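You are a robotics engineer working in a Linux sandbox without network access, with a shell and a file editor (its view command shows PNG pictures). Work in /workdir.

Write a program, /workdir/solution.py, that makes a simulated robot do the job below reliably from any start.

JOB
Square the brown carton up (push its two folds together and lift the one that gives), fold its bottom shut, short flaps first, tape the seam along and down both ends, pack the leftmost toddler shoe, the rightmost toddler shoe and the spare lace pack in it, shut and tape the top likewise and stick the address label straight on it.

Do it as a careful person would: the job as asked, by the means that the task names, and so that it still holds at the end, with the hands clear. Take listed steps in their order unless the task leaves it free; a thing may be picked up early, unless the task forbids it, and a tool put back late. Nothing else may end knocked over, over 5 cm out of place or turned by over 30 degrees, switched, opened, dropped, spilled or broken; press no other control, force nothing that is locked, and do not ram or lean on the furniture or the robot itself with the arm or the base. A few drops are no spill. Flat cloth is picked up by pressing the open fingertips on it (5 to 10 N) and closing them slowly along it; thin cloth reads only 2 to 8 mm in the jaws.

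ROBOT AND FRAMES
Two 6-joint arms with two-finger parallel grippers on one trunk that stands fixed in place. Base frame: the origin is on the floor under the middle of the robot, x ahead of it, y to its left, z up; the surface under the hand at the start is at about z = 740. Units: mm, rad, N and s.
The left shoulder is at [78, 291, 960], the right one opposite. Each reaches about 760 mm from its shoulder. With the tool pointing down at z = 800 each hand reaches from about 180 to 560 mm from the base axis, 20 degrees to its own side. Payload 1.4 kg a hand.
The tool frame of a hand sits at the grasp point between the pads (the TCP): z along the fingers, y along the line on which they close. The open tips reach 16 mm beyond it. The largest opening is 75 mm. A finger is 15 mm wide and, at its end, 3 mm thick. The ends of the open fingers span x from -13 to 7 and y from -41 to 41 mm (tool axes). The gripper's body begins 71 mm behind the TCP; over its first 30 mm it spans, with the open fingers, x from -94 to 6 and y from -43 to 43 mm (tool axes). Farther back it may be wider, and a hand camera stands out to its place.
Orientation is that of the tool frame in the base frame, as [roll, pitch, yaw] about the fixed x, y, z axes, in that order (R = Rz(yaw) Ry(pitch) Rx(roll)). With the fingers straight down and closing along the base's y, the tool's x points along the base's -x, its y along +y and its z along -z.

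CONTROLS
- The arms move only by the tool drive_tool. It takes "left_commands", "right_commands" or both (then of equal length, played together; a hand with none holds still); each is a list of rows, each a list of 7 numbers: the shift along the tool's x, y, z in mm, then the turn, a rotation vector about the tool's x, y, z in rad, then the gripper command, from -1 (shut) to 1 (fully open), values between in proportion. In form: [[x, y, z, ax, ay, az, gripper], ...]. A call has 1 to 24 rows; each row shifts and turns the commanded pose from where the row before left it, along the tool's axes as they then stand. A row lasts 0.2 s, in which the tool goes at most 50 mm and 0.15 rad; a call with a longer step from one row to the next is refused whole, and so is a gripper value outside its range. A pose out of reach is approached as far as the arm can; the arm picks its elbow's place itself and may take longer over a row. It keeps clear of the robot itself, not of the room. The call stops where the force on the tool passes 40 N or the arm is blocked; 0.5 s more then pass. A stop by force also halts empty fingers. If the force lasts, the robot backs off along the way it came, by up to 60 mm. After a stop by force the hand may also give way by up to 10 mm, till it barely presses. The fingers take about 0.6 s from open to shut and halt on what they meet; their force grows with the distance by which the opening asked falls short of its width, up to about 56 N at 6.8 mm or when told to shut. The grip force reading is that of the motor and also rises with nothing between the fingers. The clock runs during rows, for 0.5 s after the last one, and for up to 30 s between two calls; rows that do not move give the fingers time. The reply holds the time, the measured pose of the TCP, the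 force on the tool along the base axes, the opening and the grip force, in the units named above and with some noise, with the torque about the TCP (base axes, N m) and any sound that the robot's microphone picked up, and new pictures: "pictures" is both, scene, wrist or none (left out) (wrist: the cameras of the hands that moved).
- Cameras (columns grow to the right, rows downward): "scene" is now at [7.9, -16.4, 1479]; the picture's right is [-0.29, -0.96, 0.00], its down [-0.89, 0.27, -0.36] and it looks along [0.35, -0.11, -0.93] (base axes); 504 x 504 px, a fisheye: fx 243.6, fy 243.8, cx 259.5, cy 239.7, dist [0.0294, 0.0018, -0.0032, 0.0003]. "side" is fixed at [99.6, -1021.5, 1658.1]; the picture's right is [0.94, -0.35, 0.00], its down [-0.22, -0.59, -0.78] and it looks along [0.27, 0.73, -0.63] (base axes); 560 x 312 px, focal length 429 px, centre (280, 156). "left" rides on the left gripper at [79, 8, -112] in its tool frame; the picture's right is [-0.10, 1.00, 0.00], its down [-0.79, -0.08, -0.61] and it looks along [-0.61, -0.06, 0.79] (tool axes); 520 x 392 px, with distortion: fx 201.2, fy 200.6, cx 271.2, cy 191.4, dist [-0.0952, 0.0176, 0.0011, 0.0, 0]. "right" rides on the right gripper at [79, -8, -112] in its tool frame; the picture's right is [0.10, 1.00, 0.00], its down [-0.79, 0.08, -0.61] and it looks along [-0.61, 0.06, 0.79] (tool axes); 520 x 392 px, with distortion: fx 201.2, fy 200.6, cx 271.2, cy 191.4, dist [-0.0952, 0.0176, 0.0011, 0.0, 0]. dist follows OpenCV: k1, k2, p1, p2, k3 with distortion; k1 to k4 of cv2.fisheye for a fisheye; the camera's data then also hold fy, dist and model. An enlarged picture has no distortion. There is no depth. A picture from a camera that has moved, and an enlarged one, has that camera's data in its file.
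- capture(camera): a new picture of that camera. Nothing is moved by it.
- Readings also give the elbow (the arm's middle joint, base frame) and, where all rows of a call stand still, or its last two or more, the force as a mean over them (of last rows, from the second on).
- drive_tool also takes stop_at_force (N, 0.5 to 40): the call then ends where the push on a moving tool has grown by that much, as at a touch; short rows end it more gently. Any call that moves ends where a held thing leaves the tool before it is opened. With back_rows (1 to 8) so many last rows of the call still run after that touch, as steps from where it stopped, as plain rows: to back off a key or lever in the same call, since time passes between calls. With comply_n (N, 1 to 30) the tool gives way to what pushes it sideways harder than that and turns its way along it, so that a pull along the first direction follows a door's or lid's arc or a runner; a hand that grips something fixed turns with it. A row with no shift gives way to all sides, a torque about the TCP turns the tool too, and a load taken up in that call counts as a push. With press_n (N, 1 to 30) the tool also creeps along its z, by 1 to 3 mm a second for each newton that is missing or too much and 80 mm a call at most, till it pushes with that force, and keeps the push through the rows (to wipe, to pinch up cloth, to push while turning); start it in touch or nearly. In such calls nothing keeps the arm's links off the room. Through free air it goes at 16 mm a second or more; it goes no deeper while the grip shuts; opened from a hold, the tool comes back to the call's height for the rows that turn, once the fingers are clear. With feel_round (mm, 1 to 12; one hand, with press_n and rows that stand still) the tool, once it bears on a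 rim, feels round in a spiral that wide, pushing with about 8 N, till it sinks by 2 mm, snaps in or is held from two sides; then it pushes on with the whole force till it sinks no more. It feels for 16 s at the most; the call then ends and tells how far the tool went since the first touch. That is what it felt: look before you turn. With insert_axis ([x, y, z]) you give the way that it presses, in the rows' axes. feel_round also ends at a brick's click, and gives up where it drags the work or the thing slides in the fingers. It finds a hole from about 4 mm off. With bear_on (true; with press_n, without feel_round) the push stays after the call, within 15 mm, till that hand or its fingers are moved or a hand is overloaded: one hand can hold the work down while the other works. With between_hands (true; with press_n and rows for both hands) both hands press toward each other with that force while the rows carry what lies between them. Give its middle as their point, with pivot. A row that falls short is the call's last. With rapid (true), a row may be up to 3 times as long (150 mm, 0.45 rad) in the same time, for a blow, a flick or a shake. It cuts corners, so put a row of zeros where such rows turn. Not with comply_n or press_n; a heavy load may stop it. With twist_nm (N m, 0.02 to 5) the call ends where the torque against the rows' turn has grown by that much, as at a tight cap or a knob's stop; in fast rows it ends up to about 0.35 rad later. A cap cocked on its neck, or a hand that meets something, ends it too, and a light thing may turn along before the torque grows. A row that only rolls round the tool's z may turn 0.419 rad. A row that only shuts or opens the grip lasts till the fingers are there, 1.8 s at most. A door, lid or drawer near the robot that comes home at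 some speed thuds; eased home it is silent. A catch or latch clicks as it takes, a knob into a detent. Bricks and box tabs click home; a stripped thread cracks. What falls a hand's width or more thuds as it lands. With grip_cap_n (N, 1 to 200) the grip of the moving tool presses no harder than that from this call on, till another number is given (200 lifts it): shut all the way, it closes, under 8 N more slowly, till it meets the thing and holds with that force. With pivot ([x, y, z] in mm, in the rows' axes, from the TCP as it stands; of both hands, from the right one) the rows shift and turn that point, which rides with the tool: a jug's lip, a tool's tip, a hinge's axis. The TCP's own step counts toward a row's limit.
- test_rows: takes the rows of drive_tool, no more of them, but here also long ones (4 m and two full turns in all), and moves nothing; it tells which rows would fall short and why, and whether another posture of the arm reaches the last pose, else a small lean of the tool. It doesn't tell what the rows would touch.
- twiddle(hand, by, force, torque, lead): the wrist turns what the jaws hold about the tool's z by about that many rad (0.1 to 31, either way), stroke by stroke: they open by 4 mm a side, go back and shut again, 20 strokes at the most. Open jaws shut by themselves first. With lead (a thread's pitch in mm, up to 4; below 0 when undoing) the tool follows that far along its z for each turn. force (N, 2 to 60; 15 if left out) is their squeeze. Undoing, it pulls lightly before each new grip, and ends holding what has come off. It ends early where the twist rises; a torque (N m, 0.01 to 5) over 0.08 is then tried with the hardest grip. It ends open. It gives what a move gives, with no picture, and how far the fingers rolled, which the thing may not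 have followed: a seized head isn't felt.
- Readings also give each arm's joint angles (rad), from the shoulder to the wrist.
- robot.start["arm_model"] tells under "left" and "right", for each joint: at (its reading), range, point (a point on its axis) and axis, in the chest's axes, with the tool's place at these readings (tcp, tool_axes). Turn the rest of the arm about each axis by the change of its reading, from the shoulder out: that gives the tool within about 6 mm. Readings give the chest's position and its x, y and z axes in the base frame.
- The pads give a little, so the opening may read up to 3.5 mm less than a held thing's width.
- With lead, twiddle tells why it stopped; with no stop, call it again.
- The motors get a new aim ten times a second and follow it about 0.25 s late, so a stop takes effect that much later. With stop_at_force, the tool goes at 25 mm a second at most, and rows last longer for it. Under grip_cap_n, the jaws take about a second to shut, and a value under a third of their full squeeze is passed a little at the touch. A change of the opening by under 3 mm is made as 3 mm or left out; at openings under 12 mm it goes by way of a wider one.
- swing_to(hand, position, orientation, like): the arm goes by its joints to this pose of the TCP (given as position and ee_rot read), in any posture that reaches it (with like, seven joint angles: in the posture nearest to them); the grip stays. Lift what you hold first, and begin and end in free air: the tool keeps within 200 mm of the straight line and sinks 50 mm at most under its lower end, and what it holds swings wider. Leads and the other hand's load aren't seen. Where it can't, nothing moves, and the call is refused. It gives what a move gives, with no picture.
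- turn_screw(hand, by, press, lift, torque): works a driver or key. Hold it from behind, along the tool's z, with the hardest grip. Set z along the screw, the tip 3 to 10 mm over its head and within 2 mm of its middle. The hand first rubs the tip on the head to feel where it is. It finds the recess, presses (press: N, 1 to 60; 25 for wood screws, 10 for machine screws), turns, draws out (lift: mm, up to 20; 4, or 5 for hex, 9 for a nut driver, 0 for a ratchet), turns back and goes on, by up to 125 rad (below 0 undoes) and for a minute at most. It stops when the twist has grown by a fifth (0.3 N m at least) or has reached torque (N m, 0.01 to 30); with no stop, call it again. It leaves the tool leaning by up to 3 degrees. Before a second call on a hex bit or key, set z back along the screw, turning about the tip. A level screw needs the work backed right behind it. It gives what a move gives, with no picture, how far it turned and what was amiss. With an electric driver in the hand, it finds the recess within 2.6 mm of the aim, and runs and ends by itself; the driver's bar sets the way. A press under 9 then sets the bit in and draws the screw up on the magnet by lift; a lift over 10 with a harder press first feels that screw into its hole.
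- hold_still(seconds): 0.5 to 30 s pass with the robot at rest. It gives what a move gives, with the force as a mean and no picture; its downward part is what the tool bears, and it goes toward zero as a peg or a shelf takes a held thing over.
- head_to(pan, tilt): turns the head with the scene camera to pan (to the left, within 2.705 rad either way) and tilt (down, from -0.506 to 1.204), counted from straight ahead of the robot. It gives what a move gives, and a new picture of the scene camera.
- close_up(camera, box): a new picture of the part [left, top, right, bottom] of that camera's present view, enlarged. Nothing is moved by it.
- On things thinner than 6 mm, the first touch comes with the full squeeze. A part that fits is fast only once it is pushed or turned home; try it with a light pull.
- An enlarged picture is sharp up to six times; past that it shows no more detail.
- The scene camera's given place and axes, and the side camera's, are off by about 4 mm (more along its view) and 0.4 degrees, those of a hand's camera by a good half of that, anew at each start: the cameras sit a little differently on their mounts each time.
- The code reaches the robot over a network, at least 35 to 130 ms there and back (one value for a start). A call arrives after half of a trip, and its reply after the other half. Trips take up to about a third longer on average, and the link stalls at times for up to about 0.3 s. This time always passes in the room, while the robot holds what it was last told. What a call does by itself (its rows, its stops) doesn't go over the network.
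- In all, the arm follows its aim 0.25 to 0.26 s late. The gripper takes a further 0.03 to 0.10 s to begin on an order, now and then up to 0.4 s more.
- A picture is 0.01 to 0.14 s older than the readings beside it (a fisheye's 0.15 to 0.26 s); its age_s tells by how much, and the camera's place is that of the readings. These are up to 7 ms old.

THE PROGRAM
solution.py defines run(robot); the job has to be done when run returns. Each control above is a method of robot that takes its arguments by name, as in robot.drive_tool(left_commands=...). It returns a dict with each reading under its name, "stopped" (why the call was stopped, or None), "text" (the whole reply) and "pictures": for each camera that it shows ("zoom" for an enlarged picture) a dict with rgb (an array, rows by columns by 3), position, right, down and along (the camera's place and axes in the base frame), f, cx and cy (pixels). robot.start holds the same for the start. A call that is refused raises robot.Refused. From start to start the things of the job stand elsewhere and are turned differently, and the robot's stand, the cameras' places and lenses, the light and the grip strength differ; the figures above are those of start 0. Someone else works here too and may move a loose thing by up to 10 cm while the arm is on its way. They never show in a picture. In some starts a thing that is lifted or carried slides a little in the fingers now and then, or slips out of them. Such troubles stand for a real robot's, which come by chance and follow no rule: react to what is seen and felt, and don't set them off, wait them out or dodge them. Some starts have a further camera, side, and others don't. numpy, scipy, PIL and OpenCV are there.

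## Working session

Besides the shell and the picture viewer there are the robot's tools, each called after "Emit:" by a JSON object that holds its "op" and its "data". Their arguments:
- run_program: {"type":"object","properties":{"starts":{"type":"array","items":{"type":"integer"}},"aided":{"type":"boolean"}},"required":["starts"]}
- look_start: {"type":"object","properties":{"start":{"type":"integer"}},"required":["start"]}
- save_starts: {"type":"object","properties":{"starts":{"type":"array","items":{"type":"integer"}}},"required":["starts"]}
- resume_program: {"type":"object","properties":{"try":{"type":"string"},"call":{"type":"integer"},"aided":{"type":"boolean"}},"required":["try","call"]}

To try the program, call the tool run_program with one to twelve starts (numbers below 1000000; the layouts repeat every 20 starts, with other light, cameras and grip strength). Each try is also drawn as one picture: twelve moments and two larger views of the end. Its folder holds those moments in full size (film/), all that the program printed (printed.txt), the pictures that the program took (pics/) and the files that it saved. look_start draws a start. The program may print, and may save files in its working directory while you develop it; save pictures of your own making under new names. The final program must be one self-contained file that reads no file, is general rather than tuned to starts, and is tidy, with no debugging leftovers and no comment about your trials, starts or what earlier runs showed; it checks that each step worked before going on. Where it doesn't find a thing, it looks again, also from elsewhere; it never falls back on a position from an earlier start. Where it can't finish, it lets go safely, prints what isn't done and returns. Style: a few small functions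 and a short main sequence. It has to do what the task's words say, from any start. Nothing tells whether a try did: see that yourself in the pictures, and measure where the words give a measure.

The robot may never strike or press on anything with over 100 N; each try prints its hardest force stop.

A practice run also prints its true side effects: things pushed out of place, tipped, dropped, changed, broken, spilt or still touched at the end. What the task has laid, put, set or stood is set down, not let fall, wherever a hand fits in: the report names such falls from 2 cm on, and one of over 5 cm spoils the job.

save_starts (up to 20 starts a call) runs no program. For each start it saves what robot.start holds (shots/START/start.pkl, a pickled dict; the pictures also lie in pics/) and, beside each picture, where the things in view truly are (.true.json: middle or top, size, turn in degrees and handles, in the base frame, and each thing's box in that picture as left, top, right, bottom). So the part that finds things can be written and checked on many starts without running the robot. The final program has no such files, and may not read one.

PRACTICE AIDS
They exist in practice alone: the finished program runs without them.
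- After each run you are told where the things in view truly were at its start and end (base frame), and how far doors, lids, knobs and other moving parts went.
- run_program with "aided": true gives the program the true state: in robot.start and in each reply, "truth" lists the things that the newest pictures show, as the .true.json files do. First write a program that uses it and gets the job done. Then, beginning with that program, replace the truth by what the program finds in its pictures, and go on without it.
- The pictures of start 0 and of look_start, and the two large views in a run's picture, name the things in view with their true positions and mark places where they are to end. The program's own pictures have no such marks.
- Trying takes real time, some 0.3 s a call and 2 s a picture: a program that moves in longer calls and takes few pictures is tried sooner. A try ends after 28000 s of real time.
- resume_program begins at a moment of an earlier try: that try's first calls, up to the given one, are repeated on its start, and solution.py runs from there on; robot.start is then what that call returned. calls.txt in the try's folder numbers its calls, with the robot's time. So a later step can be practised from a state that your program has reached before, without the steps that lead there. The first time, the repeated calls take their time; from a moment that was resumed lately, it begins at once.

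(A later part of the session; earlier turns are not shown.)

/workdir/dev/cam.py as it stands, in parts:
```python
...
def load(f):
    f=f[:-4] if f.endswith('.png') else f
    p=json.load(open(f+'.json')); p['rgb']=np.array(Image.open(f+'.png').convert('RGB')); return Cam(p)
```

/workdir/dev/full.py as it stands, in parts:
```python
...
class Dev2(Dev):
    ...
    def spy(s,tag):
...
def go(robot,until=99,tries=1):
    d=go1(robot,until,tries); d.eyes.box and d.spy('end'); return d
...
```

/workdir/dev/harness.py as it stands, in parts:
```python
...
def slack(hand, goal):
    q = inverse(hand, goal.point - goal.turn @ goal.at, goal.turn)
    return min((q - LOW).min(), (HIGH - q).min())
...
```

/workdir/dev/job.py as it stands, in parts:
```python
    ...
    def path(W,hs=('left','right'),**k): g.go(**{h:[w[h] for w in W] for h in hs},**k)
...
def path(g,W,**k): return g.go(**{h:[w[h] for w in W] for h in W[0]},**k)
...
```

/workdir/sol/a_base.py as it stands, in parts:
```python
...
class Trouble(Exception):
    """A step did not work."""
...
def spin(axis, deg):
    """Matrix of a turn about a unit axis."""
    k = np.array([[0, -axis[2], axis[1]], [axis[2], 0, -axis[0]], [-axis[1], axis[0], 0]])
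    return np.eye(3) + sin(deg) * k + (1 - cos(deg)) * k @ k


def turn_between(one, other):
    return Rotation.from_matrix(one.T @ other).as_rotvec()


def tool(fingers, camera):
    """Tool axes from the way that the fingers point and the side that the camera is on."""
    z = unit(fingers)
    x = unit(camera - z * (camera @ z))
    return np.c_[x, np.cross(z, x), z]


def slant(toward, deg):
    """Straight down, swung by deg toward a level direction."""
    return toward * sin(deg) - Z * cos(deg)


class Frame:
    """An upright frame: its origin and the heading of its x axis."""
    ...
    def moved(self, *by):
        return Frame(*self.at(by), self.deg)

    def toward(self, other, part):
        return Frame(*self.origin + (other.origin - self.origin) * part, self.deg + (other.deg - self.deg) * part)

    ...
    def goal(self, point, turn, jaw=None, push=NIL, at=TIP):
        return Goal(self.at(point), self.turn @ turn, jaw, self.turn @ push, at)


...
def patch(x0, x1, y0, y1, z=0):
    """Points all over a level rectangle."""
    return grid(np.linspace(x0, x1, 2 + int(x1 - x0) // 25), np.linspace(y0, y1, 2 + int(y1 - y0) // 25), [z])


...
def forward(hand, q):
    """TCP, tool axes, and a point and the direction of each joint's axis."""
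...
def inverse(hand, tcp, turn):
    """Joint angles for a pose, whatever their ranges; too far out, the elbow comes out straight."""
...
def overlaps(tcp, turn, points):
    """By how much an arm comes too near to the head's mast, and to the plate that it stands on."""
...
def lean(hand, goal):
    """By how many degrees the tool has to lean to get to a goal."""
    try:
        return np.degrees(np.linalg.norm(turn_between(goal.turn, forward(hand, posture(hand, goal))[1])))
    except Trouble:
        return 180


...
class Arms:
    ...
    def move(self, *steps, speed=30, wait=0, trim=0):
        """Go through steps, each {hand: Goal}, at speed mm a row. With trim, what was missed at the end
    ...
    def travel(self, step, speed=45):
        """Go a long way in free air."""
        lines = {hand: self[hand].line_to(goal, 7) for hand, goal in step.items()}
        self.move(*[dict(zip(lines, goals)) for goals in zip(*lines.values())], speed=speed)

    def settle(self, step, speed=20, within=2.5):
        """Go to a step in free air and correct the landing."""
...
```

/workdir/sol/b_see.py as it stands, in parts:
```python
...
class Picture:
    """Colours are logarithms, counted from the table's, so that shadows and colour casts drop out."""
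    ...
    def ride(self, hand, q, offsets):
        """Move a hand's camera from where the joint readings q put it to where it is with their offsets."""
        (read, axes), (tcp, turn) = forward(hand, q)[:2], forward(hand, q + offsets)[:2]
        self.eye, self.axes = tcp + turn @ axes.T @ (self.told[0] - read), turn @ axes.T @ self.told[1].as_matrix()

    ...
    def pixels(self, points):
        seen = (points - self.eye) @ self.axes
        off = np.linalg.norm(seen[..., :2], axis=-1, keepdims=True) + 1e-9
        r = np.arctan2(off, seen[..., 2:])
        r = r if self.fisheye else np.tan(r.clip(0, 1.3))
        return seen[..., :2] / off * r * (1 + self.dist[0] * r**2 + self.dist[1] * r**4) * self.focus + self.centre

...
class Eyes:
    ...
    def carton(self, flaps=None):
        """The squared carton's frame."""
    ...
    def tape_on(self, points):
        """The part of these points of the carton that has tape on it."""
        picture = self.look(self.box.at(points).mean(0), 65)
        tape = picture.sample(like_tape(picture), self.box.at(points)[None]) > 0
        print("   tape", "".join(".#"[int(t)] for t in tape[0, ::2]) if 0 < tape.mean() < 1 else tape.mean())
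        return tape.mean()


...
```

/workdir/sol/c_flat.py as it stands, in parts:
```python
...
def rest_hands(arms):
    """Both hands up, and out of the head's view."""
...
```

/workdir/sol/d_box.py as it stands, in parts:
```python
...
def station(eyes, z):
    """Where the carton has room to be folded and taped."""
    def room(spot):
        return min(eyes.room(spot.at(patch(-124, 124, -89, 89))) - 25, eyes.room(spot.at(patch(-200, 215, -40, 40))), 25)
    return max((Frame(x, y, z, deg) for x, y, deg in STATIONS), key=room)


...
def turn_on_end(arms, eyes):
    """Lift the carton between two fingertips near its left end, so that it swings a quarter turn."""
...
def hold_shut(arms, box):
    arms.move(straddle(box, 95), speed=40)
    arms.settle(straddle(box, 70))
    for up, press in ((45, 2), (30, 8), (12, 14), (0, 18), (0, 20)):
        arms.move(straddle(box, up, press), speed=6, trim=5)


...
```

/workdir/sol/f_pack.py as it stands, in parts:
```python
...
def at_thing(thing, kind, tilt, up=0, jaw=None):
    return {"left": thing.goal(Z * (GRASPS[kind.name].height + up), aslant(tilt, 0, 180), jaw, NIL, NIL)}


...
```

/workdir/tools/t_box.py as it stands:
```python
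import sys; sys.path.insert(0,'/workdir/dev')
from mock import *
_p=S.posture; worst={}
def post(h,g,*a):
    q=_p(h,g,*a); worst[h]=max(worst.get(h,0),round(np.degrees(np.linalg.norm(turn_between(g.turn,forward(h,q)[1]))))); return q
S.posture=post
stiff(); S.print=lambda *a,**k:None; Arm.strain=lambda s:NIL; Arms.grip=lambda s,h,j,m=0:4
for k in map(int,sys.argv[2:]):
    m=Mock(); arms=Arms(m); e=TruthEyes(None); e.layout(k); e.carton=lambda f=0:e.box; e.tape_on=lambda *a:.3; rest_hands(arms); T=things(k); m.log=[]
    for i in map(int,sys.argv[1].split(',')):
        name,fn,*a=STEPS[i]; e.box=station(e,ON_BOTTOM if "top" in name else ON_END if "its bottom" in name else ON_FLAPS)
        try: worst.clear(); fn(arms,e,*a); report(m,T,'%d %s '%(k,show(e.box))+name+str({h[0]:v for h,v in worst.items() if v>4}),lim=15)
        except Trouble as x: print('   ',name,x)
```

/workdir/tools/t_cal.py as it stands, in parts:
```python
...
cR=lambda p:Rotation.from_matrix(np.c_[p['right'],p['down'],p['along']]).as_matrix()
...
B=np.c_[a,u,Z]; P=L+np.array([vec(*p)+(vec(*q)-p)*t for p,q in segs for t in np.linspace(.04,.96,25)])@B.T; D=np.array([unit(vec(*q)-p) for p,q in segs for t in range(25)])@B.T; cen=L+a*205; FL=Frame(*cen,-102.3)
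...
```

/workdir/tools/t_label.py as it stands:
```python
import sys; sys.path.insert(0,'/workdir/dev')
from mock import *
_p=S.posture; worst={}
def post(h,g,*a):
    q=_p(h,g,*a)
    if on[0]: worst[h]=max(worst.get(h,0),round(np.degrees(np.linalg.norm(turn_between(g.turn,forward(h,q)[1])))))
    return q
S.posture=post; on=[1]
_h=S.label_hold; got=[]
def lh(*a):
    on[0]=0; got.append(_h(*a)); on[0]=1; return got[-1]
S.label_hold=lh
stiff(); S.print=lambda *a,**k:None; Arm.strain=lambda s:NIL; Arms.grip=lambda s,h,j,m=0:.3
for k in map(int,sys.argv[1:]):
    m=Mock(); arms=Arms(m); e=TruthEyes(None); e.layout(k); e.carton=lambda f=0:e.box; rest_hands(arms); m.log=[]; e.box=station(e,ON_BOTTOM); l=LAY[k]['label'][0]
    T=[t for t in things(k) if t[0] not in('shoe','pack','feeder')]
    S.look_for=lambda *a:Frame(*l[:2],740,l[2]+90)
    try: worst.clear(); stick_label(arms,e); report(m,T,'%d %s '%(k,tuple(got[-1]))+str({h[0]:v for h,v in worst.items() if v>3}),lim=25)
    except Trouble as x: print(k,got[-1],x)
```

View /workdir/v/a.png

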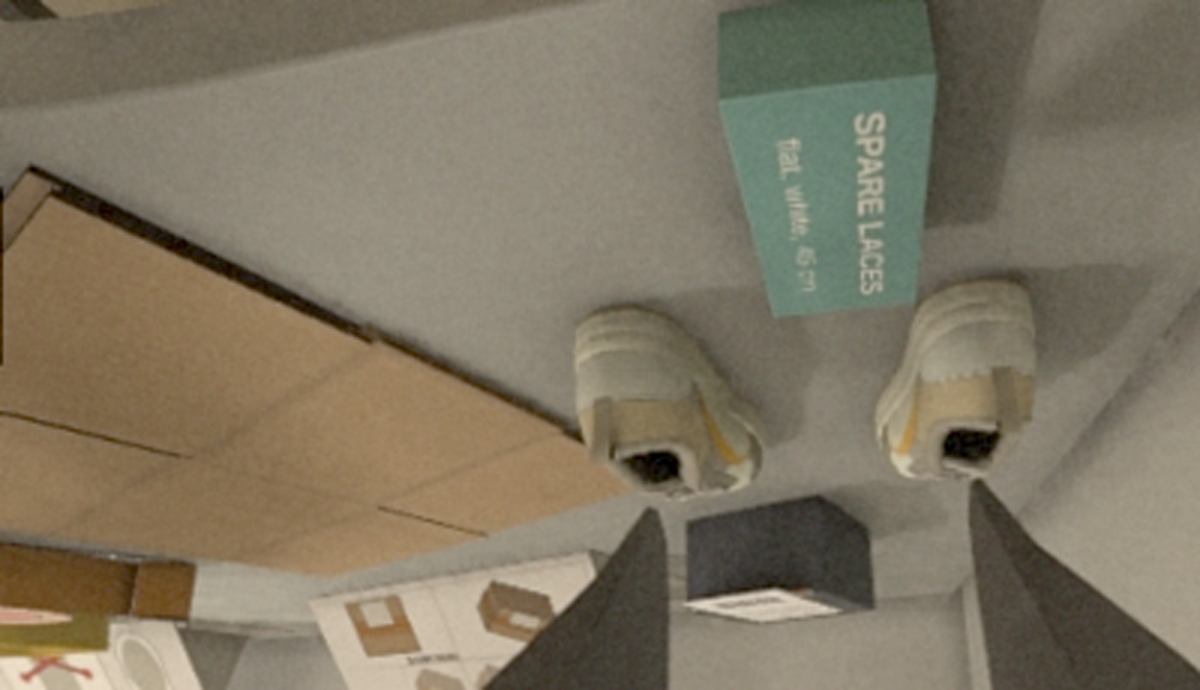

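```bash
cd /workdir; cat > /tmp/t.py <<'E'
import sys; sys.path[:0]=['/workdir/dev','/workdir/tools']
from t_cal import *
d=pickle.load(open('/workdir/runs/090_start3/d_044_lacepack.pkl','rb')); D=d['pic']; turn=cR(D)@M['left'][1].T; q=inverse('left',D['position']-turn@M['left'][0],turn)
PK=Frame(434,261,740,-31); LB=Frame(673,30,815,-12)
W=np.r_[PK.at([(-37.5,-22.5,0),(-37.5,-22.5,28),(-37.5,22.5,28),(37.5,-22.5,28),(37.5,22.5,28)]),L+np.array([(0,-137,4),(410,137,10)])@B.T,LB.at([(-57,38,0),(57,38,0)])]
U=np.array([(718,13),(720,100),(936,72),(773,317),(914,302),(30,168),(325,575),(770,588),(842,610)])/3-.5
p=Picture(D)
def res(o): p.ride('left',q,np.radians(o)); return (p.pixels(W)-U).ravel()
o0=vec(1.1,1.3,-1.4,0,3.5,-.7)
print(res(o0).round())
for w in(.01,.5,1):
    f=least_squares(lambda o:np.r_[res(o),(o-o0)*w],o0,loss='soft_l1'); print(f.x,res(f.x).round())
J=lambda o:forward('left',q+np.radians(o))
print(J(f.x)[0]-J(0*o0)[0],J(o0)[0]-J(0*o0)[0],np.degrees(turn_between(J(0*o0)[1],J(f.x)[1])),np.degrees(turn_between(J(0*o0)[1],J(o0)[1])))
for r in pickle.load(open('/workdir/dev/cal_088_start3.pkl','rb')):
    if r['h']=='left' and r['n']>55:
        tcp,turn,P_,A=forward('left',r['q']); Jm=np.r_[np.cross(A,tcp-P_).T/57.3,A.T]; Hm=np.linalg.inv(np.linalg.inv(r['H'])*2+np.diag(vec(1.5,1.5,1.5,.2,.2,.2)**2)); Pr=np.diag([9,9,9,.2,.2,.2])
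        print((r['q']*57.3).round().astype(int),np.linalg.solve(Jm.T@Hm@Jm+Pr,Jm.T@Hm@r['x']+Pr@o0)[3:],(turn.T@-Z).round(1))
E
python3 /tmp/t.py
```

```text
[-13.   2. -14.   3. -12.   1.  -7.   3.  -7.   3.  -6.   5.   0.   4.  -0.   5.  -1.   4.]
[ 2.  -1.3  1.5 -2.   4.3  1.1] [-1. -1. -1.  0.  1.  0.  0. -0.  0.  0.  0. -0. -1.  0.  2.  0. -1. -1.]
[ 1.9 -1.1  1.3 -1.8  4.1  1. ] [-1. -1. -1.  0.  1.  0. -0.  0.  0.  0.  1. -0. -0.  0.  2.  1. -1. -0.]
[ 1.8 -0.8  0.9 -1.5  4.   0.9] [-1. -1. -1.  0.  0.  0. -0.  0.  0.  0.  1. -1. -0.  0.  2.  1. -1.  0.]
[ 1.2 -1.5  0.5] [ 7.5  3.1 -2.8] [-2.9  0.5  1. ] [-2.5  1.4  1.6]
[15 12 93 76 91 15] [-1.5  3.3 -0.7] [ 0. -0.  1.]
[ 41 -22 127  45  69  -9] [-0.3  3.8 -0.5] [0.6 0.2 0.8]
[ 65 -16 114  51 100  36] [-0.3  3.9 -0.4] [0.5 0.2 0.8]
[ 68  16  95  70 111 -18] [-0.   3.6 -0.2] [-0.1 -0.3  0.9]
[ 47  -2  91  62  78 -53] [-0.1  3.1 -1. ] [ 0.4 -0.3  0.9]
[ 65 -17 128  50 115 -51] [-0.7  3.4 -1. ] [-0.1 -0.5  0.9]
[ 69  23 104  19 127 -74] [-0.3  3.3 -0.8] [-0.3 -0.7  0.7]
[ 42 -14 133  15  89 -99] [-0.   2.8 -0.6] [-0.1 -0.7  0.7]
[ 30  37  68  65  45 -99] [ 0.1  3.5 -0.1] [ 0.7 -0.3  0.7]
[ 46  38  43  76  90 -87] [-0.2  2.9 -0. ] [ 0.  -0.4  0.9]
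[ 68  49  53  64 129 -71] [ 0.1  3.4 -0.4] [-0.5 -0.4  0.8]
[49 40 55 74 78 14] [ 0.1  3.9 -0.8] [0.1 0.2 1. ]
[26 30 88 78 65 15] [-1.3  3.7 -1. ] [-0.4  0.3  0.9]
[-3 47 69 70 32 77] [-0.4  3.4 -0.1] [-0.8  0.1  0.5]
[ -6  15 125  77  30  93] [-0.3  3.4 -1. ] [-0.7 -0.6  0.4]
[ 34  -9 121  53  69 109] [ 1.4  3.5 -0.7] [-0.4  0.1  0.9]
[ 38  25  89  57  71 101] [ 0.1  3.7 -0.8] [-0.3  0.1  0.9]
[ 65  27  75  53 107  78] [ 0.1  4.1 -0.7] [0.3 0.3 0.9]
[58 50 36 74 99 96] [-0.   3.3 -1.4] [0.1 0.4 0.9]
[ 30  20 117  17  33  73] [ 0.7  3.4 -1.9] [-0.6  0.6  0.5]
[ 15   6 149 -36  33  63] [-0.1  2.9 -0.8] [0.  1.  0.3]
[-14 -14 156   5  31  86] [-0.5  3.1 -0.3] [-0.7  0.6  0.4]
[ 28 -35 159  -8  44  89] [ 0.4  3.7 -0.8] [-0.3  0.9  0.3]
[ 55 -18 147  10  62 101] [ 0.5  3.7 -1.2] [-0.5  0.6  0.7]
[  4 -15 130  37  25  13] [-1.   3.3 -0.3] [0.3 0.9 0.4]
[ 25 -42 144  43  75  67] [-0.3  3.8 -0.5] [0.  0.6 0.8]
[ 26 -42 144  43  75  67] [-0.2  3.6 -0.7] [0.  0.6 0.8]
[  4 -16 130  37  25  13] [-0.9  3.3 -0.4] [0.3 0.9 0.4]
[ 55 -19 147  10  62 102] [ 0.6  3.8 -1.3] [-0.5  0.6  0.7]
[ 28 -35 160  -8  44  88] [ 0.5  3.5 -0.8] [-0.3  0.9  0.3]
```

```bash
cd /workdir; cat > /tmp/t.py <<'E'
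import sys; sys.path.insert(0,'/workdir/dev')
from mock import *
for h,k in SIDE.items():
  R=[]
  for off in(10,20,33,45):
    for az in range(0,360,15):
      d=vec(sin(off)*sin(az),-k*cos(off),-sin(off)*cos(az))
      for s in(1,-1):
        t=tool(d,s*Y); sl=[];ln=0;zc=999
        for x,y,deg in STATIONS:
            b=Frame(x,y,740,deg)
            for p in((-72,88,116),(-72,116,116),(-72,138,280),(-72,88,250),(2,83,250),(2,83,188),(2,133,290)):
                g=b.goal(vec(*p)*[1,k,1],t,0,NIL,16*Z); sl+=[slack(h,g)]; q=inverse(h,g.point-g.turn@g.at,g.turn); ln=max(ln,overlaps(*forward(h,q)[:3]).max())
        R+=[(round(min(sl)-ln/100,2),off,az,s,round(ln))]
  print(h,*[r[1:4]+(float(r[0]),r[4]) for r in sorted(R)[::-1][:14]])
E
python3 /tmp/t.py
```

```text
left (45, 75, 1, 0.04, 0) (45, 90, -1, 0.01, 0) (33, 90, 1, -0.03, 0) (45, 90, 1, -0.1, 0) (45, 75, -1, -0.16, 0) (45, 60, 1, -0.16, 0) (45, 60, -1, -0.16, 0) (45, 45, -1, -0.16, 0) (33, 90, -1, -0.16, 0) (33, 75, -1, -0.16, 0) (45, 45, 1, -0.2, 0) (33, 60, -1, -0.26, 0) (45, 30, -1, -0.28, 0) (45, 30, 1, -0.32, 0)
right (45, 0, -1, 0.12, 1) (45, 345, -1, 0.06, 2) (45, 15, -1, 0.04, 2) (45, 30, -1, -0.05, 6) (45, 45, -1, -0.16, 12) (45, 330, -1, -0.17, 6) (33, 345, -1, -0.27, 33) (45, 60, -1, -0.28, 19) (33, 0, -1, -0.35, 32) (45, 315, -1, -0.41, 12) (33, 330, -1, -0.43, 33) (33, 15, -1, -0.5, 33) (33, 45, -1, -0.58, 34) (33, 315, -1, -0.61, 34)
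```

```bash
cd /workdir; cat > solution.py <<'E'
import sys; sys.path.insert(0,'/workdir/dev')
from full import *
def run(robot): go(robot)
E
tools/e <<'E'
fn(D,'turn_on_end','''def turn_on_end(arms, eyes):
    """Lift the carton between two finger pads near its upper left edge, so that it swings a quarter turn."""
    box, spot = eyes.carton(SHUT), station(eyes, ON_END).moved(22, -5, 0)
    start, end = box.moved(-92, 0, 20), spot.moved(20, 0, 88)
    turns = {"left": spin(Y, -40) @ tool(slant(-Y, 54), -X), "right": tool(slant(Y, 52), -X)}

    def axle(part, height=None, push=6.0, gap=0):
        frame = start.toward(end, part)
        up = TABLE + height - frame.origin[2] if height else 0
        return {hand: frame.goal(vec(0, k * (88 + gap), up), turns[hand], 75, push * vec(0, -k, 0.08), vec(-3, 37.5 * k, 16))
                for hand, k in SIDE.items()}
    arms.travel(axle(0, 280, 0, 40))
    arms.settle(axle(0, None, 0, 20))
    arms.move(axle(0, None, 0), axle(0), speed=6, wait=2)
    spy("turn")
    arms.move(axle(0.2, 205), axle(0.3, 245), axle(0.5, 280), speed=8, wait=6)
    spy("turn")
    arms.move(axle(0.6, 254), axle(1), speed=6, wait=2)
    spy("turn")
    arms.move(axle(1, None, 0), axle(1, None, 0, 25), speed=8)
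    arms.move(axle(1, 290, 0, 40))
    rest_hands(arms)
    eyes.box = spot
    eyes.carton(OPEN)
    if eyes.tape_on(patch(-120, -60, -8, 8, 124)) > 0.5:
        eyes.box = station(eyes, ON_FLAPS)
        raise Trouble("the carton hasn't swung round")''')
sub(D,"(0, 15, 30, 45, 60, 75, 86)]","(0, 15, 30, 45, 60, 75, 89)]")
sub(T,'''    hold_shut(arms, box)
''','''    hold_shut(arms, box)
    spy("left")
''')
sub(P,"lambda thing, up: at_thing(thing, kind, tilt, 72 + up, 75))","lambda thing, up: at_thing(thing.moved(-tilt, 0, 0), kind, tilt, 72 + up, 75))")
sub(G,"box.moved(0, 0, TOP), \"right\"","box.moved(0, -25, TOP), \"right\"")
E
python3 tools/t_box.py 10,11 0 1 2 3 5 6 8 10 13 16; python3 tools/t_label.py 0 1 3 8 9 10 12
```

```text
lint done
0 (426,-170,864,-48) turn the carton on its end{'l': 19} 
0 (357,-108,794,-48) turn it on its bottom{'r': 10} 
1 (441,-200,864,-48) turn the carton on its end{'l': 23} 
1 (383,-128,794,-48) turn it on its bottom{} 
2 (382,-276,864,-58) turn the carton on its end{'l': 30} 
2 (325,-204,794,-58) turn it on its bottom{'r': 29} 
3 (441,-200,864,-48) turn the carton on its end{'l': 23} 
3 (383,-128,794,-48) turn it on its bottom{} 
5 (382,-276,864,-58) turn the carton on its end{'l': 30} 
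5 (325,-204,794,-58) turn it on its bottom{'r': 29} 
6 (420,-230,864,-51) turn the carton on its end{'l': 25} 
6 (354,-165,794,-51) turn it on its bottom{'r': 8} 
8 (382,-276,864,-58) turn the carton on its end{'l': 30} 
8 (338,-196,794,-58) turn it on its bottom{'r': 29} 
10 (468,-123,864,-41) turn the carton on its end{'l': 17} 
10 (402,-59,794,-41) turn it on its bottom{} 
13 (468,-123,864,-41) turn the carton on its end{'l': 17} 
13 (402,-59,794,-41) turn it on its bottom{} 
16 (468,-123,864,-41) turn the carton on its end{'l': 17} 
16 (363,-104,794,-41) turn it on its bottom{} 
0 ('left', 0, 15) {} hands 8@12 ql 19@18
1 ('left', 0, 15) {} hands 8@12 ql 19@18
3 ('left', 0, 15) {} hands 8@12 ql 19@18
8 ('right', 15, 15) {'l': 19} hands -6@10 ql 19@10
9 ('right', 45, 34) {'r': 18, 'l': 14} ql 19@10 qr 19@5
10 ('left', 0, 15) {} hands 8@12 ql 19@18
12 ('right', 30, 15) {'l': 11} ql 19@17
```

```bash
cd /workdir; cat > /tmp/t.py <<'E'
import sys; sys.path.insert(0,'/workdir/dev')
from mock import *
h,k='left',1
for tilt in(40,45,50,55):
  for roll in(-15,0,15):
    R=[]
    for az in (40,50,60,70,80,90):
        t=spin(Y,-az)@tool(slant(-Y,tilt),-X)@spin(Z,roll); ln=0
        for x,y,deg in STATIONS:
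            b=Frame(x,y,740,deg)
            for p in((-92,88,156),(-92,108,156),(-25,88,280),(42,83,212)):
                ln=max(ln,lean(h,b.goal(vec(*p),t,0,NIL,vec(-3,37.5,16))))
        R+=[round(ln)]
    print(tilt,roll,R)
E
python3 /tmp/t.py
```

```text
40 -15 [21, 13, 5, 0, 0, 0]
40 0 [18, 10, 2, 0, 0, 0]
40 15 [15, 7, 0, 0, 0, 1]
45 -15 [22, 15, 7, 0, 0, 0]
45 0 [20, 12, 4, 0, 0, 0]
45 15 [17, 9, 1, 0, 0, 0]
50 -15 [24, 17, 10, 3, 0, 0]
50 0 [21, 14, 7, 0, 0, 0]
50 15 [18, 11, 4, 0, 0, 0]
55 -15 [26, 19, 12, 6, 0, 1]
55 0 [23, 16, 9, 3, 0, 1]
55 15 [20, 13, 7, 1, 0, 0]
```

```bash
cd /workdir; tools/e <<'E'
sub(D,"box.moved(-92, 0, 20), spot.moved(20, 0, 88)","box.moved(-98, 0, 20), spot.moved(20, 0, 96)")
sub(D,"spin(Y, -40) @ tool(slant(-Y, 54)","spin(Y, -60) @ tool(slant(-Y, 54)")
sub(D,"axle(0.5, 280), speed","axle(0.5, 284), speed")
sub(D,"axle(0.6, 254)","axle(0.6, 258)")
E
python3 tools/t_box.py 10 0 2 3 10 16; cat tools/t_label.py
```

```text
lint done
0 (426,-170,864,-48) turn the carton on its end{'l': 6} 
2 (382,-276,864,-58) turn the carton on its end{'l': 16} 
3 (441,-200,864,-48) turn the carton on its end{'l': 9} 
10 (468,-123,864,-41) turn the carton on its end{} 
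16 (468,-123,864,-41) turn the carton on its end{} 
import sys; sys.path.insert(0,'/workdir/dev')
from mock import *
_p=S.posture; worst={}
def post(h,g,*a):
    q=_p(h,g,*a)
    if on[0]: worst[h]=max(worst.get(h,0),round(np.degrees(np.linalg.norm(turn_between(g.turn,forward(h,q)[1])))))
    return q
S.posture=post; on=[1]
_h=S.label_hold; got=[]
def lh(*a):
    on[0]=0; got.append(_h(*a)); on[0]=1; return got[-1]
S.label_hold=lh
stiff(); S.print=lambda *a,**k:None; Arm.strain=lambda s:NIL; Arms.grip=lambda s,h,j,m=0:.3
for k in map(int,sys.argv[1:]):
    m=Mock(); arms=Arms(m); e=TruthEyes(None); e.layout(k); e.carton=lambda f=0:e.box; rest_hands(arms); m.log=[]; e.box=station(e,ON_BOTTOM); l=LAY[k]['label'][0]
    T=[t for t in things(k) if t[0] not in('shoe','pack','feeder')]
    S.look_for=lambda *a:Frame(*l[:2],740,l[2]+90)
    try: worst.clear(); stick_label(arms,e); report(m,T,'%d %s '%(k,tuple(got[-1]))+str({h[0]:v for h,v in worst.items() if v>3}),lim=25)
    except Trouble as x: print(k,got[-1],x)
```

```bash
cd /workdir; tools/e <<'E'
sub(D,"axle(1, None, 0, 25), speed=8","axle(1, None, 0, 10), axle(1, 245, 0, 25), speed=8")
E
```

```text
lint done
```

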